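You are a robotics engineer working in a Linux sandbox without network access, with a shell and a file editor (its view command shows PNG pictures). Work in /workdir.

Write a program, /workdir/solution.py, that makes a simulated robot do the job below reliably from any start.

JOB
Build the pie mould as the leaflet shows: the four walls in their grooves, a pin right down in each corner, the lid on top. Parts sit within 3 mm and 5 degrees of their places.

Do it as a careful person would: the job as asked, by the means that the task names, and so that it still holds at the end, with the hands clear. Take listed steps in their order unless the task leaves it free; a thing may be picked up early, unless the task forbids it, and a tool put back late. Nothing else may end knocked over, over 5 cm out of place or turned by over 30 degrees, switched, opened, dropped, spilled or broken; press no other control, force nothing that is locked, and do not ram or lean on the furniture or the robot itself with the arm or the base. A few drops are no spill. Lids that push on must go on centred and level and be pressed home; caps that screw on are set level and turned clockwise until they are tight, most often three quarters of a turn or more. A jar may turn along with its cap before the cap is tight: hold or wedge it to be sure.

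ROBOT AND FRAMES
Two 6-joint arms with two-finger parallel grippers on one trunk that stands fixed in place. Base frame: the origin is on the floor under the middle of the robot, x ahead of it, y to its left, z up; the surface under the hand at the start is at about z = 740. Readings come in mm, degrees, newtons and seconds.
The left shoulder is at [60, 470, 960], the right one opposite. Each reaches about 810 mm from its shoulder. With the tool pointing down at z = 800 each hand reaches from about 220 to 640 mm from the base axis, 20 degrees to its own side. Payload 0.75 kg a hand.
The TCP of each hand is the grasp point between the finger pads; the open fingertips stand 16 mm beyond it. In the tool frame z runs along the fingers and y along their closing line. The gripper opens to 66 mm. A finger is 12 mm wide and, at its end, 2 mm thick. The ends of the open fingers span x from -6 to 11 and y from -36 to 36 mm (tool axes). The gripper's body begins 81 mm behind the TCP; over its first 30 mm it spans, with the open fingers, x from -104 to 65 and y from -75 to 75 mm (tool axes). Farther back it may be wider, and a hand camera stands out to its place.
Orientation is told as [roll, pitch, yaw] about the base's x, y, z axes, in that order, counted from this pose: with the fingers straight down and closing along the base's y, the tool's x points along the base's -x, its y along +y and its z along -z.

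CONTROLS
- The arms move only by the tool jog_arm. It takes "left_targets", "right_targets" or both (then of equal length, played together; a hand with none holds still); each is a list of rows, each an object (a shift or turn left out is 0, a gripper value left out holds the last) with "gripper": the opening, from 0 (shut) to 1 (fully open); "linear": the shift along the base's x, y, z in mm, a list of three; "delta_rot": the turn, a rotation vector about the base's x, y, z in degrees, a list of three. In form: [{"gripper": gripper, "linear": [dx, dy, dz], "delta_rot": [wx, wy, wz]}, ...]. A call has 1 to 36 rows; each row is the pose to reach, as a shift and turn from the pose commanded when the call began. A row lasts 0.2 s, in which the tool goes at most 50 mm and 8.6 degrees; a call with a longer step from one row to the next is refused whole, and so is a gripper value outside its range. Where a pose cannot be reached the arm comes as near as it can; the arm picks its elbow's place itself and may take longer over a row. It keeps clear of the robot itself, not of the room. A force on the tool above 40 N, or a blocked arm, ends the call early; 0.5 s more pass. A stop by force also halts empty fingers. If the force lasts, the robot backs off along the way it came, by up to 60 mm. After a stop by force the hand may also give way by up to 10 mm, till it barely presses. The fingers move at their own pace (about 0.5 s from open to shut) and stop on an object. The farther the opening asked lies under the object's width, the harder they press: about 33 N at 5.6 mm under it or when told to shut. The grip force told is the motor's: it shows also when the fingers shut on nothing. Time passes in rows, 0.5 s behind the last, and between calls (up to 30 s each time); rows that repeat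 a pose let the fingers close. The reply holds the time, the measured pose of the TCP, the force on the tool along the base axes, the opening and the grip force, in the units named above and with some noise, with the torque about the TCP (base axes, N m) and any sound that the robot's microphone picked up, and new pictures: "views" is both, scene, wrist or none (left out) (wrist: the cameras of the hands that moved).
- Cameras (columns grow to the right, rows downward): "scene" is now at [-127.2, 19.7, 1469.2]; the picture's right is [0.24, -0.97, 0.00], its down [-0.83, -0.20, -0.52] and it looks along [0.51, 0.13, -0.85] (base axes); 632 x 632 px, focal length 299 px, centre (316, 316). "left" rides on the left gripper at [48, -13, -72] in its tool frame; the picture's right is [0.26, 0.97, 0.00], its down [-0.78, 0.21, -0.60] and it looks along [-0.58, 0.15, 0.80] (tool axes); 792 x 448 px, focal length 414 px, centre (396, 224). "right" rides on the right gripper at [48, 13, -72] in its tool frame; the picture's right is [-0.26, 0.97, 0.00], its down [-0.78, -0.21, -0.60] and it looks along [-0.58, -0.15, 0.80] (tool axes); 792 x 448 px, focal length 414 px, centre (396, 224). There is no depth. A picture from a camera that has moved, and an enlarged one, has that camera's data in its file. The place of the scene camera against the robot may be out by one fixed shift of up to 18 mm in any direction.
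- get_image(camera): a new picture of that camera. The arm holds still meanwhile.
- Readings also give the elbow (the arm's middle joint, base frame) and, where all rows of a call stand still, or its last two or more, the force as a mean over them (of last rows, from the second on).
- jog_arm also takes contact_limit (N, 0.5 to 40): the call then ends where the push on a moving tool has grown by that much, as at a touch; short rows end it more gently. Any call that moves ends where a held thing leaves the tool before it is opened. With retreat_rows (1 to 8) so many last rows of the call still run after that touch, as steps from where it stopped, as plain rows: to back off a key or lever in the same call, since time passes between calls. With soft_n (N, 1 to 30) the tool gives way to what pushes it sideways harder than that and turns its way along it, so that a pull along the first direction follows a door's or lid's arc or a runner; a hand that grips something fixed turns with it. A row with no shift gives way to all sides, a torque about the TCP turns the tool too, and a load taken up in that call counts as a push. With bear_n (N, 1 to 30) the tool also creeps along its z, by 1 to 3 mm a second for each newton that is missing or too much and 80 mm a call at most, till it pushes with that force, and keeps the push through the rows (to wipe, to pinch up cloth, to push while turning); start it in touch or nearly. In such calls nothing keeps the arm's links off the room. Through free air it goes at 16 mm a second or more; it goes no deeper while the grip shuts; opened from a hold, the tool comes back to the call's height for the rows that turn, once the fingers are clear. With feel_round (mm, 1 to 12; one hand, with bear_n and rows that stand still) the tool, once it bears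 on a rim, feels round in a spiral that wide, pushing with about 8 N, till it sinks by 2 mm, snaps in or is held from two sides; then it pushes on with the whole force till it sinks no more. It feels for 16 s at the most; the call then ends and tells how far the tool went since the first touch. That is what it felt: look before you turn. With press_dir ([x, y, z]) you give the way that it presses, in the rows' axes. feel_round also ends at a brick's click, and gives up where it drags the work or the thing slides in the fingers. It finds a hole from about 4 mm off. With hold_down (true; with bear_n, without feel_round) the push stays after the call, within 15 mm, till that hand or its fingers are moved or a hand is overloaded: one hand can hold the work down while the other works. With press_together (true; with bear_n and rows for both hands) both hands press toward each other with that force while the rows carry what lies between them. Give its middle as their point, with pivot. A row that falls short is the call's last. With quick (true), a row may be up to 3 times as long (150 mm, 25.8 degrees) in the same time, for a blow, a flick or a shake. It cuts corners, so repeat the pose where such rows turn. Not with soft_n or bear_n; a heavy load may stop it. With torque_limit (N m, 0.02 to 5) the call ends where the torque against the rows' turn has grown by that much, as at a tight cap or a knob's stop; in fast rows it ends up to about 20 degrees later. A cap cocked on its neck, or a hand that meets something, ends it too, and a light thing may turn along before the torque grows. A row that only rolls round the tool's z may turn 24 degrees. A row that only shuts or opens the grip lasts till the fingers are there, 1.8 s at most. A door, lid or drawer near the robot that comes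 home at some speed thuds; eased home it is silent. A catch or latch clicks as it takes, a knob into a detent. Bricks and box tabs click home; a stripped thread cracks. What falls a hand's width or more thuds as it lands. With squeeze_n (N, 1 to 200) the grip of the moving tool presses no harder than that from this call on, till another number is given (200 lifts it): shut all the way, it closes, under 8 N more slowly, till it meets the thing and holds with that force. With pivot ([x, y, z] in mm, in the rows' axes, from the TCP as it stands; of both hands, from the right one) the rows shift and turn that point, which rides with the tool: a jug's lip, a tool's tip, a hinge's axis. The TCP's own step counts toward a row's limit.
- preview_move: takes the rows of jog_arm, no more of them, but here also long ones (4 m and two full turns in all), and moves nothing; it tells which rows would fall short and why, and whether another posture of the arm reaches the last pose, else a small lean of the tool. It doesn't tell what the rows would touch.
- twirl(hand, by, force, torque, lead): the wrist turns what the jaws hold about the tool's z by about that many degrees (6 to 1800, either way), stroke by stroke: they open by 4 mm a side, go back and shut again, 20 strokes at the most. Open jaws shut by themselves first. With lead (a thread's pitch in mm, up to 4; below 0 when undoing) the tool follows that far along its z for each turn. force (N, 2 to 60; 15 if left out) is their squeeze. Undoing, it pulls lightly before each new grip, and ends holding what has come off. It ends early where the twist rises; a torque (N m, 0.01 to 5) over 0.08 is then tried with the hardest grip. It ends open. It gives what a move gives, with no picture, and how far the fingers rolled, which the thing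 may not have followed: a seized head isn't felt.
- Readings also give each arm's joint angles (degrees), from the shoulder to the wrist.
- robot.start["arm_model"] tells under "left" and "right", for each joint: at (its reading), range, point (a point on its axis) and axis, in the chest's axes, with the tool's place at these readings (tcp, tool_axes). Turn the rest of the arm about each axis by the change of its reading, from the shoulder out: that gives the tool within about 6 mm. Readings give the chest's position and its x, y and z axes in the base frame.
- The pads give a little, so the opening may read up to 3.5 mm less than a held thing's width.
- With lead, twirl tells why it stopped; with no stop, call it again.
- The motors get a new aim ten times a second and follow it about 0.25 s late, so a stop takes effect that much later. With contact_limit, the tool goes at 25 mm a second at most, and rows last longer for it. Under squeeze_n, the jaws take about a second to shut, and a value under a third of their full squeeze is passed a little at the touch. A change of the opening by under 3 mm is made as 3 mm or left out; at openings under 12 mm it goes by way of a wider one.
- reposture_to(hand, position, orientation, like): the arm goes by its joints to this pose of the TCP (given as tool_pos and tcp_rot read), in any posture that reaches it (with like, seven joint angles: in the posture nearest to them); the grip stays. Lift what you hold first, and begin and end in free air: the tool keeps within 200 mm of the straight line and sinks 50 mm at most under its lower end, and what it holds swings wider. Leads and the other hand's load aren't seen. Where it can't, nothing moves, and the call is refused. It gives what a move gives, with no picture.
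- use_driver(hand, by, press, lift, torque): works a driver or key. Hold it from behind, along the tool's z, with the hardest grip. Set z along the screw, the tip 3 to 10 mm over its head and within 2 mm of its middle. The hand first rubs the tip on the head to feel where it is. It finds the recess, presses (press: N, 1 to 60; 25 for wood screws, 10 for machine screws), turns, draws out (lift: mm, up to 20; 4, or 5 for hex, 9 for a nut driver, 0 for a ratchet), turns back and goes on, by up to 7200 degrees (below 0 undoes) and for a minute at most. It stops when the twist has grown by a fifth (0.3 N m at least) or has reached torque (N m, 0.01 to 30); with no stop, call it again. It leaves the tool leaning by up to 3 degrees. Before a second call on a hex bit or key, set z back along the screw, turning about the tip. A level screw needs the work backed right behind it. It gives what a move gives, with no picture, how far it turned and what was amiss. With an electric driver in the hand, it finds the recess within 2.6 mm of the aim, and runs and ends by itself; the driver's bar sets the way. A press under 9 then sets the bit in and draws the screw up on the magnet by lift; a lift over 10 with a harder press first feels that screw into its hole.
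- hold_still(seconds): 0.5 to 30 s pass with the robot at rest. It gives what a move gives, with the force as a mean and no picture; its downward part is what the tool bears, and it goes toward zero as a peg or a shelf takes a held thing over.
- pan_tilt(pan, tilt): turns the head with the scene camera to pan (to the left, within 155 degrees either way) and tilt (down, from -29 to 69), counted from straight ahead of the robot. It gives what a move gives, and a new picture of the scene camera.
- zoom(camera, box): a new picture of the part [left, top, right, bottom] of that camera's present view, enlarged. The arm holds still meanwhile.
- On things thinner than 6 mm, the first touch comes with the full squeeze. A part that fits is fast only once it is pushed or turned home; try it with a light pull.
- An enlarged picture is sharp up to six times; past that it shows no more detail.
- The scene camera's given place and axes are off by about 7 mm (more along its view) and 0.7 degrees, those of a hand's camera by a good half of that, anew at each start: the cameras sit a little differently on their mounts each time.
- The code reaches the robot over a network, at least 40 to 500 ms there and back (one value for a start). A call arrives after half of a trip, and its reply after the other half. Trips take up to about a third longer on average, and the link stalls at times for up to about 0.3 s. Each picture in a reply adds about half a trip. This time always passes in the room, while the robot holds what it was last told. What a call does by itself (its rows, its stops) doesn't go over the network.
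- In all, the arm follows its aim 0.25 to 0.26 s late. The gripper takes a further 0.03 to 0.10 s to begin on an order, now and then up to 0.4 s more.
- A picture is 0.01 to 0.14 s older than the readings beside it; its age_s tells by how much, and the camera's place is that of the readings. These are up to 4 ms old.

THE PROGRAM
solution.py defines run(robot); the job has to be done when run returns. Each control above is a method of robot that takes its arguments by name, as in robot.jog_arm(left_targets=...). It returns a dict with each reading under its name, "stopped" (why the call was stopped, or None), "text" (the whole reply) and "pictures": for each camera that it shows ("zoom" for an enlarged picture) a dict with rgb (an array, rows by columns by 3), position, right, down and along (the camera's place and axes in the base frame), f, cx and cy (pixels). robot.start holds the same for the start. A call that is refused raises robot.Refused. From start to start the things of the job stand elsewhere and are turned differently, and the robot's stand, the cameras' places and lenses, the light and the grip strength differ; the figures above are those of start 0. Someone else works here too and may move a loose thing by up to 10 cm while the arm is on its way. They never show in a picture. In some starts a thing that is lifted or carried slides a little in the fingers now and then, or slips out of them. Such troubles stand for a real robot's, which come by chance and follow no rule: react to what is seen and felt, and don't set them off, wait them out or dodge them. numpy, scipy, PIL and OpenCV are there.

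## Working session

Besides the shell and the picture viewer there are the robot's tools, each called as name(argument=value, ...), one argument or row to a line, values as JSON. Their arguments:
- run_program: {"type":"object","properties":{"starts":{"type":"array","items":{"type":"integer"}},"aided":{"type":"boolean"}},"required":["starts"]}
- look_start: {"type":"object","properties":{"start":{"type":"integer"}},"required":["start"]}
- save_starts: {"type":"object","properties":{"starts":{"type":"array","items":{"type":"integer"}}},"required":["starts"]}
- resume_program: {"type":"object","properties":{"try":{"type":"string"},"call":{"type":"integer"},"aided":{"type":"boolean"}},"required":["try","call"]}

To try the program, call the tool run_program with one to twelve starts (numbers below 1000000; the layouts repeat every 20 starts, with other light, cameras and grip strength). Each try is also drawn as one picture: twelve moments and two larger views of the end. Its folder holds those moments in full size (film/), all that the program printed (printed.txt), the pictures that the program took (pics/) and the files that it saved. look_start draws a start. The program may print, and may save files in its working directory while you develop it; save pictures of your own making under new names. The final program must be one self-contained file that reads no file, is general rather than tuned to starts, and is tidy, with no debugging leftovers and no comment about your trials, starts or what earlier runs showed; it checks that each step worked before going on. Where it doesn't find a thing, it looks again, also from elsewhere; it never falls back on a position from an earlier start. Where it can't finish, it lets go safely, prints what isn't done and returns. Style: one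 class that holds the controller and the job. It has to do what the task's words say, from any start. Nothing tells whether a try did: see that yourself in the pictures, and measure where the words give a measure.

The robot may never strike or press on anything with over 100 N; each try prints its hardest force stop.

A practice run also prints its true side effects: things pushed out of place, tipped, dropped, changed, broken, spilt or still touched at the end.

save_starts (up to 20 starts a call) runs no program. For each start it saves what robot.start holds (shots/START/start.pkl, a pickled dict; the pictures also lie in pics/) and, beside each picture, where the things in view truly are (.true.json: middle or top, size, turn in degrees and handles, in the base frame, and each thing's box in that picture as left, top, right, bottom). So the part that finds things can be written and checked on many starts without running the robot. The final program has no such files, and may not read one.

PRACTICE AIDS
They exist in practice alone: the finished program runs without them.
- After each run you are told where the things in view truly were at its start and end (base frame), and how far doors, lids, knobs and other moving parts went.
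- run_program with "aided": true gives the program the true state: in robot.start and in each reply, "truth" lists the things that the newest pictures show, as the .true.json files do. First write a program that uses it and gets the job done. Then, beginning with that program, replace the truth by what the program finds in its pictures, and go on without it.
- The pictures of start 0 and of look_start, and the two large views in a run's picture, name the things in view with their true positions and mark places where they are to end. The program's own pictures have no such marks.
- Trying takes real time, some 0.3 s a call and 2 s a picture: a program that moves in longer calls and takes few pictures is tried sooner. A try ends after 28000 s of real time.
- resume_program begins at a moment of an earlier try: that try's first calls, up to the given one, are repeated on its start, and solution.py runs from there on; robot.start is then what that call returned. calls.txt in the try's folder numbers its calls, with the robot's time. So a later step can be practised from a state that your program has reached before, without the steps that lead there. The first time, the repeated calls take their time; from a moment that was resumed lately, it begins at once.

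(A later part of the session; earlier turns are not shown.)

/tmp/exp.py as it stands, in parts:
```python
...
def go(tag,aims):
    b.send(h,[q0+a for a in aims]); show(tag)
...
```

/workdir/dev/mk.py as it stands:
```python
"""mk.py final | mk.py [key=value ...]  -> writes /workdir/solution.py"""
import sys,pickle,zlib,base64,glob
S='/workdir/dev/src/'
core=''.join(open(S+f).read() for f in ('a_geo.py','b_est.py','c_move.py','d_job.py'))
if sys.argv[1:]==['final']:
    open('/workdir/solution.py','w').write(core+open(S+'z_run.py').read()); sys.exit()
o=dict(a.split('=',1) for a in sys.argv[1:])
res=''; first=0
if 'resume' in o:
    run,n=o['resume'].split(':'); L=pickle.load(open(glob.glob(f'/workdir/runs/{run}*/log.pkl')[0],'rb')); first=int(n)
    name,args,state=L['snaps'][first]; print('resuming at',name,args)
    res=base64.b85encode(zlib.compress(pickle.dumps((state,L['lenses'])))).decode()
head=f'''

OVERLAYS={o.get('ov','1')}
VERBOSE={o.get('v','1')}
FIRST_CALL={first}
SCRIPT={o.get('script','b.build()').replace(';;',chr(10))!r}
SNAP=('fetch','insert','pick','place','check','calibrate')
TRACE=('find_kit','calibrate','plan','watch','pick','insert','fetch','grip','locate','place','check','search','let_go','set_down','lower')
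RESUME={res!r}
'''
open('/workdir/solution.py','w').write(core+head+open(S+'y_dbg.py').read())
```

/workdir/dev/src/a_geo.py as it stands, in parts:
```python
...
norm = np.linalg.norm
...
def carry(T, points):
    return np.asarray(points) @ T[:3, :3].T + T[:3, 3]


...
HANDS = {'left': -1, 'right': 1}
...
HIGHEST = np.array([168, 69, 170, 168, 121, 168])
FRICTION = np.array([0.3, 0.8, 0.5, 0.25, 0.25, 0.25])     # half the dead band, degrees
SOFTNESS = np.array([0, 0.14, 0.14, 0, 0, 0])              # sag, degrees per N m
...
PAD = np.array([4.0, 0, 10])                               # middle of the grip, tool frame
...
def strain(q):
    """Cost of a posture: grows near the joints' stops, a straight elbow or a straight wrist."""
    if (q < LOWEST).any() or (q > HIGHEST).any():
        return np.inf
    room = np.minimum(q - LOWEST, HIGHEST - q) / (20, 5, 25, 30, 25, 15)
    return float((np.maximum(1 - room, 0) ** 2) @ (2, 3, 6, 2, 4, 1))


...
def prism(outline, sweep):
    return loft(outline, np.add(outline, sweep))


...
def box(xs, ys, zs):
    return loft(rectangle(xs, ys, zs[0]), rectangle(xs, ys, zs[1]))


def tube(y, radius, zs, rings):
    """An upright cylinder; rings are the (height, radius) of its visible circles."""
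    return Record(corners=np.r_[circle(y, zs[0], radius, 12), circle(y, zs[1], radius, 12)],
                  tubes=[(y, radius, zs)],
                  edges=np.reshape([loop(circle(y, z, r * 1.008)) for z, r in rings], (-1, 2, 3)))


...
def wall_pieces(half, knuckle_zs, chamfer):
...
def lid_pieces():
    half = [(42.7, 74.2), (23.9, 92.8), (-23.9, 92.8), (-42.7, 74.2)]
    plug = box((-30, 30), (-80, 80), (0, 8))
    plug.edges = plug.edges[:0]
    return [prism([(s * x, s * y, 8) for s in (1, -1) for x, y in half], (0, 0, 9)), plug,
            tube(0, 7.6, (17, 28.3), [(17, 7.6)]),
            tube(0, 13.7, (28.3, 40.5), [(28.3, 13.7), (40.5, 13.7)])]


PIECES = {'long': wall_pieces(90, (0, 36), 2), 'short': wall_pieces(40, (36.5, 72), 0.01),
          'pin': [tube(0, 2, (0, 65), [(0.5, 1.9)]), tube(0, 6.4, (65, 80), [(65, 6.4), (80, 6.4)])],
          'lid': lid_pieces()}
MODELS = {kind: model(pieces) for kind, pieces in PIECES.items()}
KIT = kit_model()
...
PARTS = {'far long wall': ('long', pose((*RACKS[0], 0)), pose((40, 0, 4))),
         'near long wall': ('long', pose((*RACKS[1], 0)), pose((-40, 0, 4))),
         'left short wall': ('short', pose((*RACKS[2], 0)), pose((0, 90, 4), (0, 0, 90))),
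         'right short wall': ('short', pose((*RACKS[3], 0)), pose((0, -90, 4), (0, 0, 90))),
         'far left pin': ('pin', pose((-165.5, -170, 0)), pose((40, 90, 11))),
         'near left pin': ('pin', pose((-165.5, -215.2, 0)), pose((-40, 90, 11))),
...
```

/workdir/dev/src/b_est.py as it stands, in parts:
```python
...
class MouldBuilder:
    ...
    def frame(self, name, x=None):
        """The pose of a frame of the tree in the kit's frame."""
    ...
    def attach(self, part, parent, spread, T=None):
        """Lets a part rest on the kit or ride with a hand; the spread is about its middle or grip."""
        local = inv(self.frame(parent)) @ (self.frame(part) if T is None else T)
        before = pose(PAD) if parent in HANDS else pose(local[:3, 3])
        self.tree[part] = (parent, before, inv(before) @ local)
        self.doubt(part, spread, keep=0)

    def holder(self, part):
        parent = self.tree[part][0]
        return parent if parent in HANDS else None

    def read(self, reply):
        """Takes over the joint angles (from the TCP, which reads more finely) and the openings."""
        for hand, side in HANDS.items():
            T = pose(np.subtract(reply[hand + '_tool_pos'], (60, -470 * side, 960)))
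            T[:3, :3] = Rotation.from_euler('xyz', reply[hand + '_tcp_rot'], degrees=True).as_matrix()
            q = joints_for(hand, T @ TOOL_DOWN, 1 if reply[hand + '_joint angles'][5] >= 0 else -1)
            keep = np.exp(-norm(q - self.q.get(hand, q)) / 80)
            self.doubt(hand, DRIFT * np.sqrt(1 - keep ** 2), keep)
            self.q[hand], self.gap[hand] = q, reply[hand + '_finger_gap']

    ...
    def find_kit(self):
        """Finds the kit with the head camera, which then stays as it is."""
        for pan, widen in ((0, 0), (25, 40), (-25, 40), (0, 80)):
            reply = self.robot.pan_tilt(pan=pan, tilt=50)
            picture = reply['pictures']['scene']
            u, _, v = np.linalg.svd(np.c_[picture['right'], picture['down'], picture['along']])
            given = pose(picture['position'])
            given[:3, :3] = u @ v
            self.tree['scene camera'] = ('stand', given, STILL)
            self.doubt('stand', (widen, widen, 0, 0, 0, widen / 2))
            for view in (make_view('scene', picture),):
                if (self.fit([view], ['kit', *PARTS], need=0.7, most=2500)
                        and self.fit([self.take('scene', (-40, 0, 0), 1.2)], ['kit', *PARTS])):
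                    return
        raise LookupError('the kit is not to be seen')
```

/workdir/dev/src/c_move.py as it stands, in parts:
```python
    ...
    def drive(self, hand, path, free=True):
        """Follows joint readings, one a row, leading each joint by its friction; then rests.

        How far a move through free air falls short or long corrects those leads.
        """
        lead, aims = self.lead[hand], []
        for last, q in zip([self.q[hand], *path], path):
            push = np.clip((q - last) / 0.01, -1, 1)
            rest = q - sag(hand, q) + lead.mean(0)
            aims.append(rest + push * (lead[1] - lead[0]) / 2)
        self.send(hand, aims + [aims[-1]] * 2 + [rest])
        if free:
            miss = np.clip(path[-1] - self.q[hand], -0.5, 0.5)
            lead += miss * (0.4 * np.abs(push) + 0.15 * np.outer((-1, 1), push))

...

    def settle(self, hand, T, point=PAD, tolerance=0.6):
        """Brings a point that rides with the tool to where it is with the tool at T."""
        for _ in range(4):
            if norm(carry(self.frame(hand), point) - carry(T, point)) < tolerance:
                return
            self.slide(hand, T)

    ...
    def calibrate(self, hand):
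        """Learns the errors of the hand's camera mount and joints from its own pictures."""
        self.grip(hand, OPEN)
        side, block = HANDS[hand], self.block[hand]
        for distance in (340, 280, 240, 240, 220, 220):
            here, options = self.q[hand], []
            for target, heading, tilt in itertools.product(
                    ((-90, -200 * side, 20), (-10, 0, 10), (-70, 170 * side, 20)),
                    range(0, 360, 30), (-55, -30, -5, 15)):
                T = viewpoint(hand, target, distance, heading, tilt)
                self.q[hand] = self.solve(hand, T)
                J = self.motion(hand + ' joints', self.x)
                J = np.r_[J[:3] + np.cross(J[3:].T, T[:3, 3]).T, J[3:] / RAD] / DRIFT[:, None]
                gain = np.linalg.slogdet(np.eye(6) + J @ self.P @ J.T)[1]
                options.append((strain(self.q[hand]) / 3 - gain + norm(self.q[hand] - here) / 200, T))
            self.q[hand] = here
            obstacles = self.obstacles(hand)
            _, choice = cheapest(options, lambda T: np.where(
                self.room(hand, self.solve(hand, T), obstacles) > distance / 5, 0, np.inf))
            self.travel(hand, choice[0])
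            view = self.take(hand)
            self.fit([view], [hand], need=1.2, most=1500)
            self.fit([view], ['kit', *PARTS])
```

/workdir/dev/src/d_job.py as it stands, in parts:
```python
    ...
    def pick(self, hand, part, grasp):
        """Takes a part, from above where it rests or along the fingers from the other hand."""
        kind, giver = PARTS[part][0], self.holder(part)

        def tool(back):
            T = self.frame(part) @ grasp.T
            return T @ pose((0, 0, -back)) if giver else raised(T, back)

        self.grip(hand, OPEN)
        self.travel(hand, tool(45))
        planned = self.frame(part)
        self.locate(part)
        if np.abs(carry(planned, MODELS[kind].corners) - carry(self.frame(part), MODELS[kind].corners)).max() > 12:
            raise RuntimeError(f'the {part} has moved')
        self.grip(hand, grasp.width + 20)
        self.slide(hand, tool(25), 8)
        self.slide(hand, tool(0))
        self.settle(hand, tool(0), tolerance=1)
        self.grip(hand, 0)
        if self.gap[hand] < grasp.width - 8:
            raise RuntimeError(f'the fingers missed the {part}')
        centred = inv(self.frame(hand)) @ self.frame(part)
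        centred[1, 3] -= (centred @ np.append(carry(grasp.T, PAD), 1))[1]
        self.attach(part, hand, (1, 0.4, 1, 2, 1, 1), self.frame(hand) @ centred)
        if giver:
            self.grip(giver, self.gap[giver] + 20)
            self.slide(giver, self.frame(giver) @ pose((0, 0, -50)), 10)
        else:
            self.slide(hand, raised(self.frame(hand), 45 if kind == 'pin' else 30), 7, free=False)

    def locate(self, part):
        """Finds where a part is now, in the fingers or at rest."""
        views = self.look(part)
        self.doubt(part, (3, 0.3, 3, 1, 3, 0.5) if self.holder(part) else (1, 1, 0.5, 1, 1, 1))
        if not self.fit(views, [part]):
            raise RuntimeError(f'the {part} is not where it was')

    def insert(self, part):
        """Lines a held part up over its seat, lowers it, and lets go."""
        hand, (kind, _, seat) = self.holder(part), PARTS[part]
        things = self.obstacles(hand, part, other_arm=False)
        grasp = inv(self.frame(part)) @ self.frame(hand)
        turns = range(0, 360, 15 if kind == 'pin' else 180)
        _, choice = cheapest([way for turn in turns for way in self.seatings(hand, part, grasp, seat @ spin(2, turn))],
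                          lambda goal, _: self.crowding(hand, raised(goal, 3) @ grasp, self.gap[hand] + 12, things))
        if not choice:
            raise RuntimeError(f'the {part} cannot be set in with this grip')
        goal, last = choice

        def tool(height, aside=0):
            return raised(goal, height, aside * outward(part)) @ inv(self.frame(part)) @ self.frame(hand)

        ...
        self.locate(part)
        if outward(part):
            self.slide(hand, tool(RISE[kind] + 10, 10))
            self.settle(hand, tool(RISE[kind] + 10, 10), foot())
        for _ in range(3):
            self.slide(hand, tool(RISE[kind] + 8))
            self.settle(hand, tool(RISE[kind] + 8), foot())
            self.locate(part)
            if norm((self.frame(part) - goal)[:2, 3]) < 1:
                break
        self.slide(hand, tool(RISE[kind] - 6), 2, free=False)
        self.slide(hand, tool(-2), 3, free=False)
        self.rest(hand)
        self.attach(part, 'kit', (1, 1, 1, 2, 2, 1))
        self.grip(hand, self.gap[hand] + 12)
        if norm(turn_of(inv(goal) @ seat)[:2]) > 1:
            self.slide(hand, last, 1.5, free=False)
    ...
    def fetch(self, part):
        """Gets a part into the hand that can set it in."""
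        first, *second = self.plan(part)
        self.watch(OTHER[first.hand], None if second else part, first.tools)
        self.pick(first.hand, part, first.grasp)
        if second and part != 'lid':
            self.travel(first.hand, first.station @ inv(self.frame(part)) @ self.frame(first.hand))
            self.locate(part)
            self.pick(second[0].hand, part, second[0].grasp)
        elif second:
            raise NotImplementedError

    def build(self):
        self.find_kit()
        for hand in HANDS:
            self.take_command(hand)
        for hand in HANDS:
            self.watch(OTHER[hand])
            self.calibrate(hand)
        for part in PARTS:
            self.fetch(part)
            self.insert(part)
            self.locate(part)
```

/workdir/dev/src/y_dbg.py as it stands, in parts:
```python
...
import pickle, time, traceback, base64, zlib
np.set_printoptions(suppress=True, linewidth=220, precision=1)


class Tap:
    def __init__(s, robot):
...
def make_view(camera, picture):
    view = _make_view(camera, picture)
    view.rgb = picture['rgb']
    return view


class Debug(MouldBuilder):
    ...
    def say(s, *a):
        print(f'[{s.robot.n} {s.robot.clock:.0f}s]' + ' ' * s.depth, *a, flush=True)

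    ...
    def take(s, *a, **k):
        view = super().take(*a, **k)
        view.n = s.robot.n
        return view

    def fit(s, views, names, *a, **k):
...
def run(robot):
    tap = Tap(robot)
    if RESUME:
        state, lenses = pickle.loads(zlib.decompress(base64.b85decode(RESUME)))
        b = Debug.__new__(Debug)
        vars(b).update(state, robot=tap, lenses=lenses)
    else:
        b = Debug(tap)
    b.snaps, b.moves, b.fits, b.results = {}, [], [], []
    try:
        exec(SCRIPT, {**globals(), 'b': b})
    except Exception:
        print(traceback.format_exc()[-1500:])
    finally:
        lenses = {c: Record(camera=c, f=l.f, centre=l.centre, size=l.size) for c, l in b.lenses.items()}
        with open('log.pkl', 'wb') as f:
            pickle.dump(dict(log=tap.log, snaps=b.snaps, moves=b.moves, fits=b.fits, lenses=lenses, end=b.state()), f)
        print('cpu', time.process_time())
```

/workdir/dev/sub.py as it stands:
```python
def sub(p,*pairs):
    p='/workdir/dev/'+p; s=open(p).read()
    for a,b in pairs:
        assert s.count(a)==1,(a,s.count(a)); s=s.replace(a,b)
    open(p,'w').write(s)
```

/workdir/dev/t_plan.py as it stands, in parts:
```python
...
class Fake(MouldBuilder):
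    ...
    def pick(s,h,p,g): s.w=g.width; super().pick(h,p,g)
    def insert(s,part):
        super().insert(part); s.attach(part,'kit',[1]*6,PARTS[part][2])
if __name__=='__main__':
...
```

View /tmp/m.png

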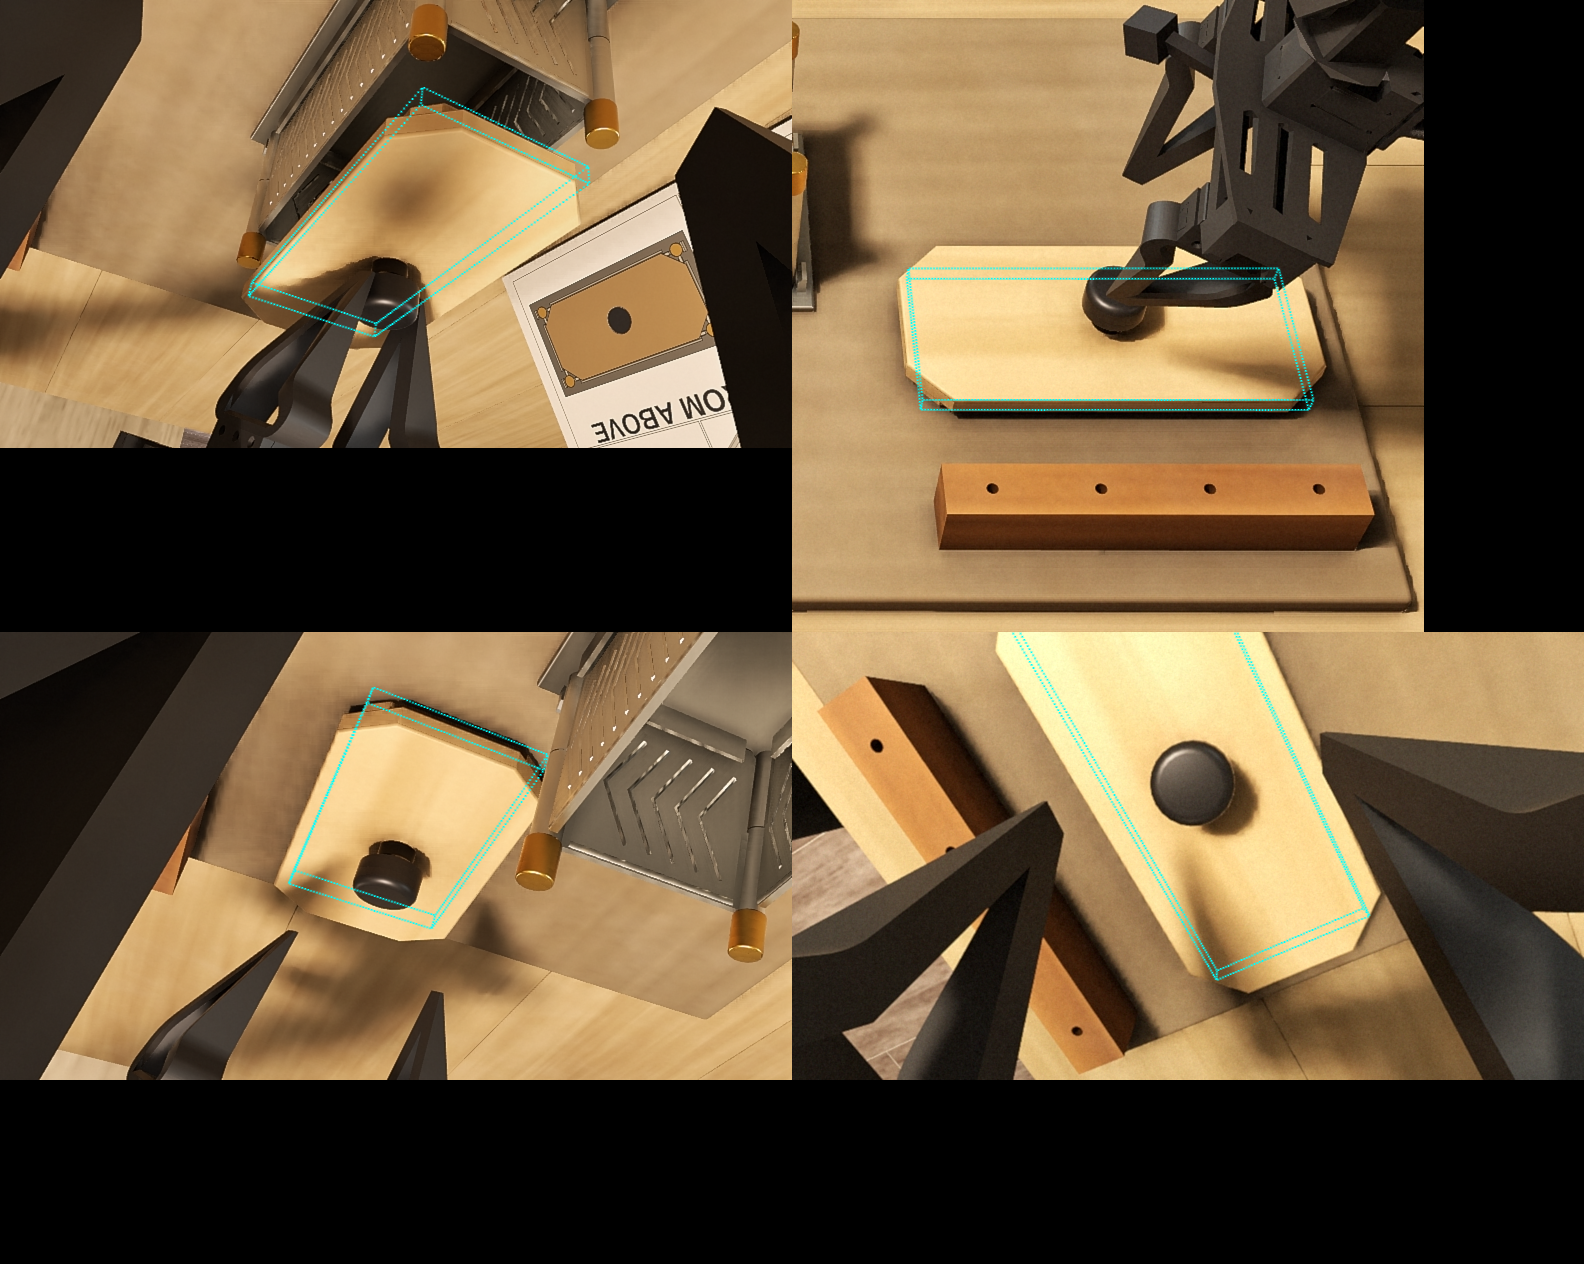

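```bash
cd /workdir/dev; python3 - <<'EOF'
from sub import sub
sub('src/a_geo.py',
("np.array([0.3, 0.8, 0.5, 0.25, 0.25, 0.25])     #","np.array([0.35, 0.7, 0.37, 0.28, 0.12, 0.28])  #"),
("""    half = [(42.7, 74.2), (23.9, 92.8), (-23.9, 92.8), (-42.7, 74.2)]
    plug = box((-30, 30), (-80, 80), (0, 8))
    plug.edges = plug.edges[:0]
    return [prism([(s * x, s * y, 8) for s in (1, -1) for x, y in half], (0, 0, 9)), plug,
""","""    def octagon(x, y, cut, z):
        half = [(x, y - cut), (x - cut, y), (cut - x, y), (-x, y - cut)]
        return [(s * a, s * b, z) for s in (1, -1) for a, b in half]

    plug = prism(octagon(36, 86, 9, 0), (0, 0, 8))
    plug.edges = plug.edges[:0]
    return [prism(octagon(42.7, 92.8, 18.7, 8), (0, 0, 9)), plug,
"""),
("""PIECES = {'long': wall_pieces(90, (0, 36), 2), 'short': wall_pieces(40, (36.5, 72), 0.01),
          'pin': [tube(0, 2, (0, 65), [(0.5, 1.9)]), tube(0, 6.4, (65, 80), [(65, 6.4), (80, 6.4)])],
          'lid': lid_pieces()}
""","""def pin_pieces():
    return [tube(0, 2, (4, 65), []), tube(0, 0.6, (0, 2), [(0.5, 0.5)]),
            tube(0, 6.4, (65, 80), [(65, 6.4), (80, 6.4)])]


PIECES = {'long': wall_pieces(90, (0, 36), 2), 'short': wall_pieces(40, (36.5, 72), 0.01),
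          'pin': pin_pieces(), 'lid': lid_pieces()}
"""))
sub('src/b_est.py',
("""            for view in (make_view('scene', picture),):
                if (self.fit([view], ['kit', *PARTS], need=0.7, most=2500)
                        and self.fit([self.take('scene', (-40, 0, 0), 1.2)], ['kit', *PARTS])):
                    return
""","""            if (self.fit([make_view('scene', picture)], ['kit', *PARTS], need=0.7, most=2500)
                    and self.fit([self.take('scene', (-40, 0, 0), 1.2)], ['kit', *PARTS], need=1.2)):
                return
"""),
("""            keep = np.exp(-norm(q - self.q.get(hand, q)) / 80)
""","""            turned = norm(q - self.q.get(hand, q))
            keep = np.exp(-(turned + min(2 * turned, 2)) / 80)
"""))
sub('src/c_move.py',
("(0.4 * np.abs(push) + 0.15 * np.outer((-1, 1), push))","(0.25 * np.abs(push) + 0.06 * np.outer((-1, 1), push))"),
("""    def settle(self, hand, T, point=PAD, tolerance=0.6):
        \"\"\"Brings a point that rides with the tool to where it is with the tool at T.\"\"\"
        for _ in range(4):
            if norm(carry(self.frame(hand), point) - carry(T, point)) < tolerance:
""","""    def settle(self, hand, T, point=PAD, tolerance=1.1):
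        \"\"\"Brings a point that rides with the tool to where it is with the tool at T.\"\"\"
        for _ in range(4):
            if norm((carry(self.frame(hand), point) - carry(T, point)) * (1, 1, 0.3)) < tolerance:
"""),
("""        side, block = HANDS[hand], self.block[hand]
        for distance in (340, 280, 240, 240, 220, 220):
""","""        side, visited = HANDS[hand], []
        for distance in (340, 280, 240, 220):
"""),
("""                options.append((strain(self.q[hand]) / 3 - gain + norm(self.q[hand] - here) / 200, T))
""","""                if all(norm(self.q[hand] - q) > 40 for q in visited):
                    options.append((strain(self.q[hand]) / 3 - gain + norm(self.q[hand] - here) / 200, T))
"""),
("""            view = self.take(hand)
""","""            visited.append(self.q[hand])
            view = self.take(hand)
"""))
sub('src/d_job.py',
("self.settle(hand, tool(0), tolerance=1)","self.settle(hand, tool(0), tolerance=1.6)"),
("""    def insert(self, part):
        \"\"\"Lines a held part up over its seat, lowers it, and lets go.\"\"\"
        hand, (kind, _, seat) = self.holder(part), PARTS[part]
""","""    def insert(self, part, seat):
        \"\"\"Lines a held part up over a seat, lowers it, and lets go.\"\"\"
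        hand, kind = self.holder(part), PARTS[part][0]
"""),
("if norm((self.frame(part) - goal)[:2, 3]) < 1:","if norm((self.frame(part) - goal)[:2, 3]) < 1.4:"),
("""            raise NotImplementedError
""","""            self.insert(part, first.station)
            self.locate(part)
            self.fetch(part)
"""),
("""            self.insert(part)
""","""            self.insert(part, PARTS[part][2])
"""))
sub('t_plan.py',("""    def insert(s,part):
        super().insert(part); s.attach(part,'kit',[1]*6,PARTS[part][2])""","""    def insert(s,part,seat):
        super().insert(part,seat); s.attach(part,'kit',[1]*6,seat)"""))
sub('src/y_dbg.py',("""        print(traceback.format_exc()[-1500:])
""","""        print(traceback.format_exc()[-700:])
        for camera in ('scene', 'left', 'right'):
            b.take(camera)
        b.take('scene', (-40, 0, 0), 1.2)
"""),("""        print('cpu', time.process_time())
""","""        LOG.close()
        print('cpu', time.process_time())
"""),("""+ ' ' * s.depth, *a, flush=True)""","""+ ' ' * s.depth, *a, flush=True, file=LOG)"""),
("""np.set_printoptions(suppress=True, linewidth=220, precision=1)
""","""np.set_printoptions(suppress=True, linewidth=220, precision=1)
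LOG = open('trace.txt', 'w')
cv2.setNumThreads(1)
"""))
EOF
export OMP_NUM_THREADS=1; python3 t_plan.py 17; cd ..; python3 dev/mk.py
```

```text
17 (610, 130) rows 1567 time 24 
   far long wall: L s10,z60 t35^- e36 lean9 | near long wall: L s10,z60 t15^- e44 | left short wall: L s0,z61 t10^- e50 | right short wall: L s0,z61 t50v- e44 | far left pin: L s0,z74 t25^- e56 | near left pin: L s0,z74 t30^- e47 | far right pin: L s0,z74 t50^- e44 | near right pin: R s0,z74 t45^+ e47 | lid: R s0,z33 t10^- e28 > L s0,z33 t35^- e37 | lid: L s0,z33 t40^- e46
```

run_program(
  starts=[0,1,2,3,6,8,9,10,11,12,16,17],
)

```text
start 0: the program ran to its end; ended at 678 s after 306 calls; force stops 0; side effects: none; picture: runs/012_start0/film.png
truly, at the start (base frame, mm): long mould wall middle [245.0, 365.0, 788.0], turned -90.0 degrees; short mould wall middle [365.0, 425.0, 788.0], turned -90.0 degrees; long mould wall middle [305.0, 365.0, 788.0], turned -90.0 degrees; short mould wall middle [365.0, 303.0, 788.0], turned -90.0 degrees; corner pin middle [244.0, -40.0, 792.0], turned -90.0 degrees; corner pin middle [244.0, -85.0, 792.0], turned -90.0 degrees; corner pin middle [244.0, -131.0, 792.0], turned -90.0 degrees; corner pin middle [244.0, -175.0, 792.0], turned -90.0 degrees; wooden mould lid middle [340.0, -105.0, 773.0], turned -90.0 degrees; mould board middle [380.0, 130.0, 761.0], turned -90.0 degrees; mould base middle [410.0, 130.0, 759.0], turned -90.0 degrees
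truly, at the end (base frame, mm): long mould wall middle [370.0, 129.0, 792.0], turned 90.0 degrees; short mould wall middle [410.0, 220.0, 792.0], turned -180.0 degrees; long mould wall middle [450.0, 129.0, 792.0], turned 90.0 degrees; short mould wall middle [410.0, 38.0, 792.0], turned 180.0 degrees; corner pin middle [450.0, 220.0, 804.0], turned 121.0 degrees; corner pin middle [370.0, 219.0, 804.0], turned 165.0 degrees; corner pin middle [450.0, 38.0, 804.0], turned -15.0 degrees; corner pin middle [370.0, 38.0, 804.0], turned 75.0 degrees; wooden mould lid middle [410.0, 129.0, 842.0], turned -89.0 degrees; mould base middle [410.0, 130.0, 759.0], turned -90.0 degrees; mould board middle [380.0, 130.0, 761.0], turned -90.0 degrees; leaflet middle [692.0, 49.0, 873.0], turned -90.0 degrees
cpu 98.672932589

start 1: the program ran to its end; ended at 706 s after 338 calls; force stops 0; side effects: none; picture: runs/012_start1/film.png
truly, at the start (base frame, mm): long mould wall middle [295.0, 215.0, 788.0], turned -90.0 degrees; short mould wall middle [415.0, 275.0, 788.0], turned -90.0 degrees; long mould wall middle [355.0, 215.0, 788.0], turned -90.0 degrees; short mould wall middle [415.0, 153.0, 788.0], turned -90.0 degrees; corner pin middle [294.0, -190.0, 792.0], turned -90.0 degrees; corner pin middle [294.0, -235.0, 792.0], turned -90.0 degrees; corner pin middle [294.0, -281.0, 792.0], turned -90.0 degrees; corner pin middle [294.0, -325.0, 792.0], turned -90.0 degrees; wooden mould lid middle [390.0, -255.0, 773.0], turned -90.0 degrees; mould board middle [430.0, -20.0, 761.0], turned -90.0 degrees; mould base middle [460.0, -20.0, 759.0], turned -90.0 degrees
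truly, at the end (base frame, mm): long mould wall middle [420.0, -20.0, 792.0], turned 90.0 degrees; short mould wall middle [461.0, 77.0, 794.0], turned 180.0 degrees; long mould wall middle [500.0, -20.0, 792.0], turned -90.0 degrees; short mould wall middle [461.0, -117.0, 793.0], turned 180.0 degrees; corner pin middle [501.0, 70.0, 796.0], turned -99.0 degrees; corner pin middle [421.0, 70.0, 796.0], turned -8.0 degrees; corner pin middle [500.0, -108.0, 804.0], turned -126.0 degrees; corner pin middle [421.0, -109.0, 798.0], turned -177.0 degrees; wooden mould lid middle [461.0, -20.0, 842.0], turned -90.0 degrees; mould base middle [460.0, -20.0, 759.0], turned -90.0 degrees; mould board middle [430.0, -20.0, 761.0], turned -90.0 degrees; leaflet middle [779.0, -22.0, 873.0], turned -80.0 degrees
cpu 106.588127912

start 2: the program ran to its end; ended at 163 s after 44 calls; force stops 0; side effects: pm side1 is still touched; picture: runs/012_start2/film.png
truly, at the start (base frame, mm): long mould wall middle [395.0, 265.0, 788.0], turned -90.0 degrees; short mould wall middle [515.0, 325.0, 788.0], turned -90.0 degrees; long mould wall middle [455.0, 265.0, 788.0], turned -90.0 degrees; short mould wall middle [515.0, 203.0, 788.0], turned -90.0 degrees; corner pin middle [394.0, -140.0, 792.0], turned -90.0 degrees; corner pin middle [394.0, -185.0, 792.0], turned -90.0 degrees; corner pin middle [394.0, -231.0, 792.0], turned -90.0 degrees; corner pin middle [394.0, -275.0, 792.0], turned -90.0 degrees; wooden mould lid middle [490.0, -205.0, 773.0], turned -90.0 degrees; mould board middle [530.0, 30.0, 761.0], turned -90.0 degrees; mould base middle [560.0, 30.0, 759.0], turned -90.0 degrees
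truly, at the end (base frame, mm): long mould wall middle [395.0, 265.0, 788.0], turned -90.0 degrees; short mould wall middle [515.0, 325.0, 788.0], turned -90.0 degrees; long mould wall middle [599.0, 31.0, 823.0], turned -90.0 degrees; short mould wall middle [515.0, 203.0, 788.0], turned -90.0 degrees; corner pin middle [394.0, -140.0, 792.0], turned -90.0 degrees; corner pin middle [394.0, -185.0, 792.0], turned -90.0 degrees; corner pin middle [394.0, -231.0, 792.0], turned -90.0 degrees; corner pin middle [394.0, -275.0, 792.0], turned -90.0 degrees; wooden mould lid middle [490.0, -205.0, 773.0], turned -90.0 degrees; mould base middle [560.0, 30.0, 759.0], turned -90.0 degrees; mould board middle [530.0, 30.0, 761.0], turned -90.0 degrees; leaflet middle [847.0, -23.0, 873.0], turned -91.0 degrees
                     ~~~^^^
        edge_peaks(s.view, s.spots, s.normals) for s in samples)))
        ^^^^^^^^^^^^^^^^^^^^^^^^^^^^^^^^^^^^^^^^^^^^^^^^^^^^^^^^^
  File "solution.py", line 701, in <genexpr>
    edge_peaks(s.view, s.spots, s.normals) for s in samples)))
    ~~~~~~~~~~^^^^^^^^^^^^^^^^^^^^^^^^^^^^
  File "solution.py", line 378, in edge_peaks
    gx = gx + cv2.remap(view.gx, at, None, cv2.INTER_LINEAR) / 3
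              ~~~~~~~~~^^^^^^^^^^^^^^^^^^^^^^^^^^^^^^^^^^^^^
cv2.error: OpenCV(4.12.0) /io/opencv/modules/imgproc/src/imgwarp.cpp:1713: error: (-215:Assertion failed) dst.cols < SHRT_MAX && dst.rows < SHRT_MAX && src.cols < SHRT_MAX && src.rows < SHRT_MAX in function 'remap'


cpu 48.264318412

start 3: the program ran to its end; ended at 437 s after 203 calls; force stops 0; side effects: none; picture: runs/012_start3/film.png
truly, at the start (base frame, mm): long mould wall middle [395.0, 365.0, 788.0], turned -90.0 degrees; short mould wall middle [515.0, 425.0, 788.0], turned -90.0 degrees; long mould wall middle [455.0, 365.0, 788.0], turned -90.0 degrees; short mould wall middle [515.0, 303.0, 788.0], turned -90.0 degrees; corner pin middle [394.0, -40.0, 792.0], turned -90.0 degrees; corner pin middle [394.0, -85.0, 792.0], turned -90.0 degrees; corner pin middle [394.0, -131.0, 792.0], turned -90.0 degrees; corner pin middle [394.0, -175.0, 792.0], turned -90.0 degrees; wooden mould lid middle [490.0, -105.0, 773.0], turned -90.0 degrees; mould board middle [530.0, 130.0, 761.0], turned -90.0 degrees; mould base middle [560.0, 130.0, 759.0], turned -90.0 degrees
truly, at the end (base frame, mm): long mould wall middle [520.0, 129.0, 792.0], turned -90.0 degrees; short mould wall middle [561.0, 226.0, 793.0], turned 180.0 degrees; long mould wall middle [600.0, 129.0, 792.0], turned 90.0 degrees; short mould wall middle [559.0, 40.0, 792.0], turned 0.0 degrees; corner pin middle [601.0, 219.0, 796.0], turned -45.0 degrees; corner pin middle [519.0, 219.0, 796.0], turned -58.0 degrees; corner pin middle [394.0, -131.0, 792.0], turned -90.0 degrees; corner pin middle [394.0, -176.0, 792.0], turned -90.0 degrees; wooden mould lid middle [490.0, -105.0, 773.0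], turned -90.0 degrees; mould base middle [560.0, 130.0, 759.0], turned -90.0 degrees; mould board middle [530.0, 130.0, 761.0], turned -90.0 degrees; leaflet middle [854.0, 152.0, 873.0], turned -99.0 degrees
Traceback (most recent call last):
  File "solution.py", line 1343, in run
    exec(SCRIPT, {**globals(), 'b': b})
    ~~~~^^^^^^^^^^^^^^^^^^^^^^^^^^^^^^^
  File "<string>", line 1, in <module>
  File "solution.py", line 1186, in build
    self.locate(part)
    ~~~~~~~~~~~^^^^^^
  File "solution.py", line 1316, in method
    result = getattr(super(Debug, s), name)(*a, **k)
  File "solution.py", line 1120, in locate
    raise RuntimeError(f'the {part} is not where it was')
RuntimeError: the near left pin is not where it was

cpu 63.067693943

start 6: the program ran to its end; ended at 697 s after 300 calls; force stops 0; side effects: none; picture: runs/012_start6/film.png
truly, at the start (base frame, mm): long mould wall middle [345.0, 365.0, 788.0], turned -90.0 degrees; short mould wall middle [465.0, 425.0, 788.0], turned -90.0 degrees; long mould wall middle [405.0, 365.0, 788.0], turned -90.0 degrees; short mould wall middle [465.0, 303.0, 788.0], turned -90.0 degrees; corner pin middle [344.0, -40.0, 792.0], turned -90.0 degrees; corner pin middle [344.0, -85.0, 792.0], turned -90.0 degrees; corner pin middle [344.0, -131.0, 792.0], turned -90.0 degrees; corner pin middle [344.0, -175.0, 792.0], turned -90.0 degrees; wooden mould lid middle [440.0, -105.0, 773.0], turned -90.0 degrees; mould board middle [480.0, 130.0, 761.0], turned -90.0 degrees; mould base middle [510.0, 130.0, 759.0], turned -90.0 degrees
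truly, at the end (base frame, mm): long mould wall middle [470.0, 130.0, 792.0], turned -90.0 degrees; short mould wall middle [511.0, 220.0, 792.0], turned 1.0 degrees; long mould wall middle [550.0, 130.0, 792.0], turned 90.0 degrees; short mould wall middle [511.0, 40.0, 792.0], turned 0.0 degrees; corner pin middle [551.0, 220.0, 804.0], turned -43.0 degrees; corner pin middle [471.0, 220.0, 804.0], turned 45.0 degrees; corner pin middle [550.0, 40.0, 804.0], turned -73.0 degrees; corner pin middle [471.0, 40.0, 804.0], turned 46.0 degrees; wooden mould lid middle [439.0, -103.0, 773.0], turned -90.0 degrees; mould board middle [480.0, 130.0, 761.0], turned -90.0 degrees; mould base middle [510.0, 130.0, 759.0], turned -90.0 degrees; leaflet middle [808.0, 126.0, 873.0], turned -99.0 degrees
[295] STOPPED stopped in row 7 (left hand): the held thing left the tool; the commanded pose is now the measured one
ee=False)
    ~~~~~~~~~~^^^^^^^^^^^^^^^^^^^^^^^^^^^^^^^^^^^^^^^^^^^^^^^^^^^^^^^^^^^^^^^^^^^^^^^^^^^^
  File "solution.py", line 830, in slide
    self.drive(hand, path, free)
    ~~~~~~~~~~^^^^^^^^^^^^^^^^^^
  File "solution.py", line 1300, in drive
    result = super().drive(hand, path, *a, **k)
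  File "solution.py", line 807, in drive
    self.send(hand, aims + [aims[-1]] * 2 + [rest])
    ~~~~~~~~~^^^^^^^^^^^^^^^^^^^^^^^^^^^^^^^^^^^^^^
  File "solution.py", line 789, in send
    raise RuntimeError(f'the {hand} arm was stopped: {reply["stopped"]}')
RuntimeError: the left arm was stopped: stopped in row 7 (left hand): the held thing left the tool; the commanded pose is now the measured one

cpu 92.483030509

start 8: the program ran to its end; ended at 755 s after 299 calls; force stops 0; side effects: none; picture: runs/012_start8/film.png
truly, at the start (base frame, mm): long mould wall middle [245.0, 315.0, 788.0], turned -90.0 degrees; short mould wall middle [365.0, 375.0, 788.0], turned -90.0 degrees; long mould wall middle [305.0, 315.0, 788.0], turned -90.0 degrees; short mould wall middle [365.0, 253.0, 788.0], turned -90.0 degrees; corner pin middle [244.0, -90.0, 792.0], turned -90.0 degrees; corner pin middle [244.0, -135.0, 792.0], turned -90.0 degrees; corner pin middle [244.0, -181.0, 792.0], turned -90.0 degrees; corner pin middle [244.0, -225.0, 792.0], turned -90.0 degrees; wooden mould lid middle [340.0, -155.0, 773.0], turned -90.0 degrees; mould base middle [410.0, 80.0, 759.0], turned -90.0 degrees; mould board middle [380.0, 80.0, 761.0], turned -90.0 degrees; leaflet middle [696.0, 108.0, 873.0], turned -83.0 degrees
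truly, at the end (base frame, mm): long mould wall middle [370.0, 80.0, 792.0], turned -90.0 degrees; short mould wall middle [411.0, 170.0, 792.0], turned 180.0 degrees; long mould wall middle [450.0, 79.0, 792.0], turned -90.0 degrees; short mould wall middle [410.0, -10.0, 792.0], turned 0.0 degrees; corner pin middle [450.0, 170.0, 804.0], turned -60.0 degrees; corner pin middle [371.0, 170.0, 804.0], turned -1.0 degrees; corner pin middle [450.0, -11.0, 804.0], turned 0.0 degrees; corner pin middle [370.0, -10.0, 804.0], turned 135.0 degrees; wooden mould lid middle [410.0, 80.0, 842.0], turned 90.0 degrees; mould base middle [410.0, 80.0, 759.0], turned -90.0 degrees; mould board middle [380.0, 80.0, 761.0], turned -90.0 degrees; leaflet middle [696.0, 108.0, 873.0], turned -83.0 degrees
cpu 99.048937888

start 9: the program ran to its end; ended at 149 s after 46 calls; force stops 0; side effects: pm side1 is still touched; picture: runs/012_start9/film.png
truly, at the start (base frame, mm): long mould wall middle [445.0, 265.0, 788.0], turned -90.0 degrees; short mould wall middle [565.0, 325.0, 788.0], turned -90.0 degrees; long mould wall middle [505.0, 265.0, 788.0], turned -90.0 degrees; short mould wall middle [565.0, 203.0, 788.0], turned -90.0 degrees; corner pin middle [444.0, -140.0, 792.0], turned -90.0 degrees; corner pin middle [444.0, -186.0, 792.0], turned -90.0 degrees; corner pin middle [444.0, -231.0, 792.0], turned -90.0 degrees; corner pin middle [444.0, -275.0, 792.0], turned -90.0 degrees; wooden mould lid middle [540.0, -205.0, 773.0], turned -90.0 degrees; mould board middle [580.0, 30.0, 761.0], turned -90.0 degrees; mould base middle [610.0, 30.0, 759.0], turned -90.0 degrees
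truly, at the end (base frame, mm): long mould wall middle [445.0, 265.0, 788.0], turned -90.0 degrees; short mould wall middle [565.0, 325.0, 788.0], turned -90.0 degrees; long mould wall middle [639.0, 30.0, 819.0], turned -90.0 degrees; short mould wall middle [565.0, 203.0, 788.0], turned -90.0 degrees; corner pin middle [444.0, -140.0, 792.0], turned -90.0 degrees; corner pin middle [444.0, -186.0, 792.0], turned -90.0 degrees; corner pin middle [444.0, -231.0, 792.0], turned -90.0 degrees; corner pin middle [444.0, -275.0, 792.0], turned -90.0 degrees; wooden mould lid middle [540.0, -205.0, 773.0], turned -90.0 degrees; mould base middle [610.0, 30.0, 759.0], turned -90.0 degrees; mould board middle [580.0, 30.0, 761.0], turned -90.0 degrees; leaflet middle [912.0, -26.0, 873.0], turned -78.0 degrees
                     ~~~^^^
        edge_peaks(s.view, s.spots, s.normals) for s in samples)))
        ^^^^^^^^^^^^^^^^^^^^^^^^^^^^^^^^^^^^^^^^^^^^^^^^^^^^^^^^^
  File "solution.py", line 701, in <genexpr>
    edge_peaks(s.view, s.spots, s.normals) for s in samples)))
    ~~~~~~~~~~^^^^^^^^^^^^^^^^^^^^^^^^^^^^
  File "solution.py", line 378, in edge_peaks
    gx = gx + cv2.remap(view.gx, at, None, cv2.INTER_LINEAR) / 3
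              ~~~~~~~~~^^^^^^^^^^^^^^^^^^^^^^^^^^^^^^^^^^^^^
cv2.error: OpenCV(4.12.0) /io/opencv/modules/imgproc/src/imgwarp.cpp:1713: error: (-215:Assertion failed) dst.cols < SHRT_MAX && dst.rows < SHRT_MAX && src.cols < SHRT_MAX && src.rows < SHRT_MAX in function 'remap'


cpu 40.898888657

start 10: the program ran to its end; ended at 490 s after 191 calls; force stops 0; side effects: none; picture: runs/012_start10/film.png
truly, at the start (base frame, mm): long mould wall middle [345.0, 165.0, 788.0], turned -90.0 degrees; short mould wall middle [465.0, 225.0, 788.0], turned -90.0 degrees; long mould wall middle [405.0, 165.0, 788.0], turned -90.0 degrees; short mould wall middle [465.0, 103.0, 788.0], turned -90.0 degrees; corner pin middle [344.0, -330.0, 792.0], turned -90.0 degrees; corner pin middle [344.0, -375.0, 792.0], turned -90.0 degrees; wooden mould lid middle [440.0, -305.0, 773.0], turned -90.0 degrees; mould board middle [480.0, -70.0, 761.0], turned -90.0 degrees; mould base middle [510.0, -70.0, 759.0], turned -90.0 degrees
truly, at the end (base frame, mm): long mould wall middle [470.0, -71.0, 792.0], turned -90.0 degrees; short mould wall middle [510.0, 26.0, 793.0], turned 0.0 degrees; long mould wall middle [550.0, -71.0, 792.0], turned -90.0 degrees; short mould wall middle [511.0, -160.0, 792.0], turned 180.0 degrees; corner pin middle [550.0, 19.0, 797.0], turned -27.0 degrees; corner pin middle [344.0, -286.0, 792.0], turned -90.0 degrees; corner pin middle [344.0, -331.0, 792.0], turned -90.0 degrees; corner pin middle [344.0, -375.0, 792.0], turned -90.0 degrees; wooden mould lid middle [440.0, -305.0, 773.0], turned -90.0 degrees; mould base middle [510.0, -70.0, 759.0], turned -90.0 degrees; mould board middle [480.0, -70.0,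 761.0], turned -90.0 degrees; leaflet middle [791.0, -152.0, 873.0], turned -84.0 degrees
Traceback (most recent call last):
  File "solution.py", line 1343, in run
    exec(SCRIPT, {**globals(), 'b': b})
    ~~~~^^^^^^^^^^^^^^^^^^^^^^^^^^^^^^^
  File "<string>", line 1, in <module>
  File "solution.py", line 1186, in build
    self.locate(part)
    ~~~~~~~~~~~^^^^^^
  File "solution.py", line 1316, in method
    result = getattr(super(Debug, s), name)(*a, **k)
  File "solution.py", line 1120, in locate
    raise RuntimeError(f'the {part} is not where it was')
RuntimeError: the far left pin is not where it was

cpu 63.248158435

start 11: the program ran to its end; ended at 759 s after 283 calls; force stops 0; side effects: none; picture: runs/012_start11/film.png
truly, at the start (base frame, mm): long mould wall middle [345.0, 265.0, 788.0], turned -90.0 degrees; short mould wall middle [465.0, 325.0, 788.0], turned -90.0 degrees; long mould wall middle [405.0, 265.0, 788.0], turned -90.0 degrees; short mould wall middle [465.0, 203.0, 788.0], turned -90.0 degrees; corner pin middle [344.0, -140.0, 792.0], turned -90.0 degrees; corner pin middle [344.0, -185.0, 792.0], turned -90.0 degrees; corner pin middle [344.0, -231.0, 792.0], turned -90.0 degrees; corner pin middle [344.0, -275.0, 792.0], turned -90.0 degrees; wooden mould lid middle [440.0, -205.0, 773.0], turned -90.0 degrees; mould board middle [480.0, 30.0, 761.0], turned -90.0 degrees; mould base middle [510.0, 30.0, 759.0], turned -90.0 degrees
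truly, at the end (base frame, mm): long mould wall middle [470.0, 30.0, 792.0], turned 90.0 degrees; short mould wall middle [510.0, 127.0, 794.0], turned 0.0 degrees; long mould wall middle [550.0, 30.0, 792.0], turned -90.0 degrees; short mould wall middle [510.0, -67.0, 793.0], turned 180.0 degrees; corner pin middle [551.0, 120.0, 796.0], turned -117.0 degrees; corner pin middle [471.0, 120.0, 796.0], turned -143.0 degrees; corner pin middle [549.0, -60.0, 796.0], turned -8.0 degrees; corner pin middle [469.0, -60.0, 796.0], turned -9.0 degrees; wooden mould lid middle [440.0, -205.0, 773.0], turned -90.0 degrees; mould board middle [480.0, 30.0, 761.0], turned -90.0 degrees; mould base middle [510.0, 30.0, 759.0], turned -90.0 degrees; leaflet middle [812.0, 23.0, 873.0], turned -96.0 degrees
Traceback (most recent call last):
  File "solution.py", line 1343, in run
    exec(SCRIPT, {**globals(), 'b': b})
    ~~~~^^^^^^^^^^^^^^^^^^^^^^^^^^^^^^^
  File "<string>", line 1, in <module>
  File "solution.py", line 1186, in build
    self.locate(part)
    ~~~~~~~~~~~^^^^^^
  File "solution.py", line 1316, in method
    result = getattr(super(Debug, s), name)(*a, **k)
  File "solution.py", line 1120, in locate
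    raise RuntimeError(f'the {part} is not where it was')
RuntimeError: the near right pin is not where it was

cpu 92.250169837

start 12: the program ran to its end; ended at 456 s after 168 calls; force stops 0; side effects: none; picture: runs/012_start12/film.png
truly, at the start (base frame, mm): long mould wall middle [395.0, 215.0, 788.0], turned -90.0 degrees; short mould wall middle [515.0, 275.0, 788.0], turned -90.0 degrees; long mould wall middle [455.0, 215.0, 788.0], turned -90.0 degrees; short mould wall middle [515.0, 153.0, 788.0], turned -90.0 degrees; corner pin middle [394.0, -190.0, 792.0], turned -90.0 degrees; corner pin middle [394.0, -235.0, 792.0], turned -90.0 degrees; corner pin middle [394.0, -281.0, 792.0], turned -90.0 degrees; corner pin middle [394.0, -325.0, 792.0], turned -90.0 degrees; wooden mould lid middle [490.0, -255.0, 773.0], turned -90.0 degrees; mould board middle [530.0, -20.0, 761.0], turned -90.0 degrees; mould base middle [560.0, -20.0, 759.0], turned -90.0 degrees
truly, at the end (base frame, mm): long mould wall middle [520.0, -21.0, 792.0], turned -90.0 degrees; short mould wall middle [560.0, 70.0, 792.0], turned 0.0 degrees; long mould wall middle [600.0, -21.0, 792.0], turned -90.0 degrees; short mould wall middle [560.0, -110.0, 792.0], turned 180.0 degrees; corner pin middle [394.0, -190.0, 792.0], turned -90.0 degrees; corner pin middle [394.0, -236.0, 792.0], turned -90.0 degrees; corner pin middle [394.0, -281.0, 792.0], turned -90.0 degrees; corner pin middle [394.0, -326.0, 792.0], turned -90.0 degrees; wooden mould lid middle [490.0, -255.0, 773.0], turned -90.0 degrees; mould board middle [530.0, -20.0, 761.0], turned -90.0 degrees; mould base middle [560.0, -20.0, 759.0], turned -90.0 degrees; leaflet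 middle [853.0, -112.0, 873.0], turned -90.0 degrees

    self.fetch(part)
    ~~~~~~~~~~^^^^^^
  File "solution.py", line 1316, in method
    result = getattr(super(Debug, s), name)(*a, **k)
  File "solution.py", line 1166, in fetch
    self.pick(first.hand, part, first.grasp)
    ~~~~~~~~~^^^^^^^^^^^^^^^^^^^^^^^^^^^^^^^
  File "solution.py", line 1316, in method
    result = getattr(super(Debug, s), name)(*a, **k)
  File "solution.py", line 1096, in pick
    self.locate(part)
    ~~~~~~~~~~~^^^^^^
  File "solution.py", line 1316, in method
    result = getattr(super(Debug, s), name)(*a, **k)
  File "solution.py", line 1120, in locate
    raise RuntimeError(f'the {part} is not where it was')
RuntimeError: the far left pin is not where it was

cpu 59.829211763

start 16: the program ran to its end; ended at 715 s after 324 calls; force stops 0; side effects: none; picture: runs/012_start16/film.png
truly, at the start (base frame, mm): long mould wall middle [345.0, 215.0, 788.0], turned -90.0 degrees; short mould wall middle [465.0, 275.0, 788.0], turned -90.0 degrees; long mould wall middle [405.0, 215.0, 788.0], turned -90.0 degrees; short mould wall middle [465.0, 153.0, 788.0], turned -90.0 degrees; corner pin middle [344.0, -190.0, 792.0], turned -90.0 degrees; corner pin middle [344.0, -235.0, 792.0], turned -90.0 degrees; corner pin middle [344.0, -281.0, 792.0], turned -90.0 degrees; corner pin middle [344.0, -325.0, 792.0], turned -90.0 degrees; wooden mould lid middle [440.0, -255.0, 773.0], turned -90.0 degrees; mould board middle [480.0, -20.0, 761.0], turned -90.0 degrees; mould base middle [510.0, -20.0, 759.0], turned -90.0 degrees
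truly, at the end (base frame, mm): long mould wall middle [470.0, -20.0, 792.0], turned 90.0 degrees; short mould wall middle [510.0, 71.0, 792.0], turned 0.0 degrees; long mould wall middle [550.0, -20.0, 792.0], turned -90.0 degrees; short mould wall middle [508.0, -116.0, 793.0], turned 180.0 degrees; corner pin middle [551.0, 71.0, 804.0], turned -120.0 degrees; corner pin middle [470.0, 71.0, 804.0], turned 17.0 degrees; corner pin middle [551.0, -110.0, 796.0], turned 113.0 degrees; corner pin middle [470.0, -109.0, 803.0], turned 173.0 degrees; wooden mould lid middle [510.0, -21.0, 842.0], turned -90.0 degrees; mould base middle [510.0, -20.0, 759.0], turned -90.0 degrees; mould board middle [480.0, -20.0, 761.0], turned -90.0 degrees; leaflet middle [794.0, -28.0, 873.0], turned -96.0 degrees
cpu 100.489970193

start 17: the program ran to its end; ended at 757 s after 347 calls; force stops 0; side effects: none; picture: runs/012_start17/film.png
truly, at the start (base frame, mm): long mould wall middle [445.0, 365.0, 788.0], turned -90.0 degrees; short mould wall middle [565.0, 425.0, 788.0], turned -90.0 degrees; long mould wall middle [505.0, 365.0, 788.0], turned -90.0 degrees; short mould wall middle [565.0, 303.0, 788.0], turned -90.0 degrees; corner pin middle [444.0, -40.0, 792.0], turned -90.0 degrees; corner pin middle [444.0, -85.0, 792.0], turned -90.0 degrees; corner pin middle [444.0, -130.0, 792.0], turned -90.0 degrees; corner pin middle [444.0, -175.0, 792.0], turned -90.0 degrees; wooden mould lid middle [540.0, -105.0, 773.0], turned -90.0 degrees; mould board middle [580.0, 130.0, 761.0], turned -90.0 degrees; mould base middle [610.0, 130.0, 759.0], turned -90.0 degrees
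truly, at the end (base frame, mm): long mould wall middle [570.0, 131.0, 792.0], turned 90.0 degrees; short mould wall middle [611.0, 220.0, 792.0], turned 1.0 degrees; long mould wall middle [650.0, 131.0, 792.0], turned 90.0 degrees; short mould wall middle [609.0, 34.0, 793.0], turned 0.0 degrees; corner pin middle [651.0, 221.0, 804.0], turned -57.0 degrees; corner pin middle [571.0, 220.0, 804.0], turned -59.0 degrees; corner pin middle [651.0, 41.0, 796.0], turned -80.0 degrees; corner pin middle [571.0, 41.0, 796.0], turned 172.0 degrees; wooden mould lid middle [611.0, 129.0, 842.0], turned -90.0 degrees; mould base middle [610.0, 130.0, 759.0], turned -90.0 degrees; mould board middle [580.0, 130.0, 761.0], turned -90.0 degrees; leaflet middle [919.0, 178.0, 873.0], turned -91.0 degrees
cpu 108.26688309
```

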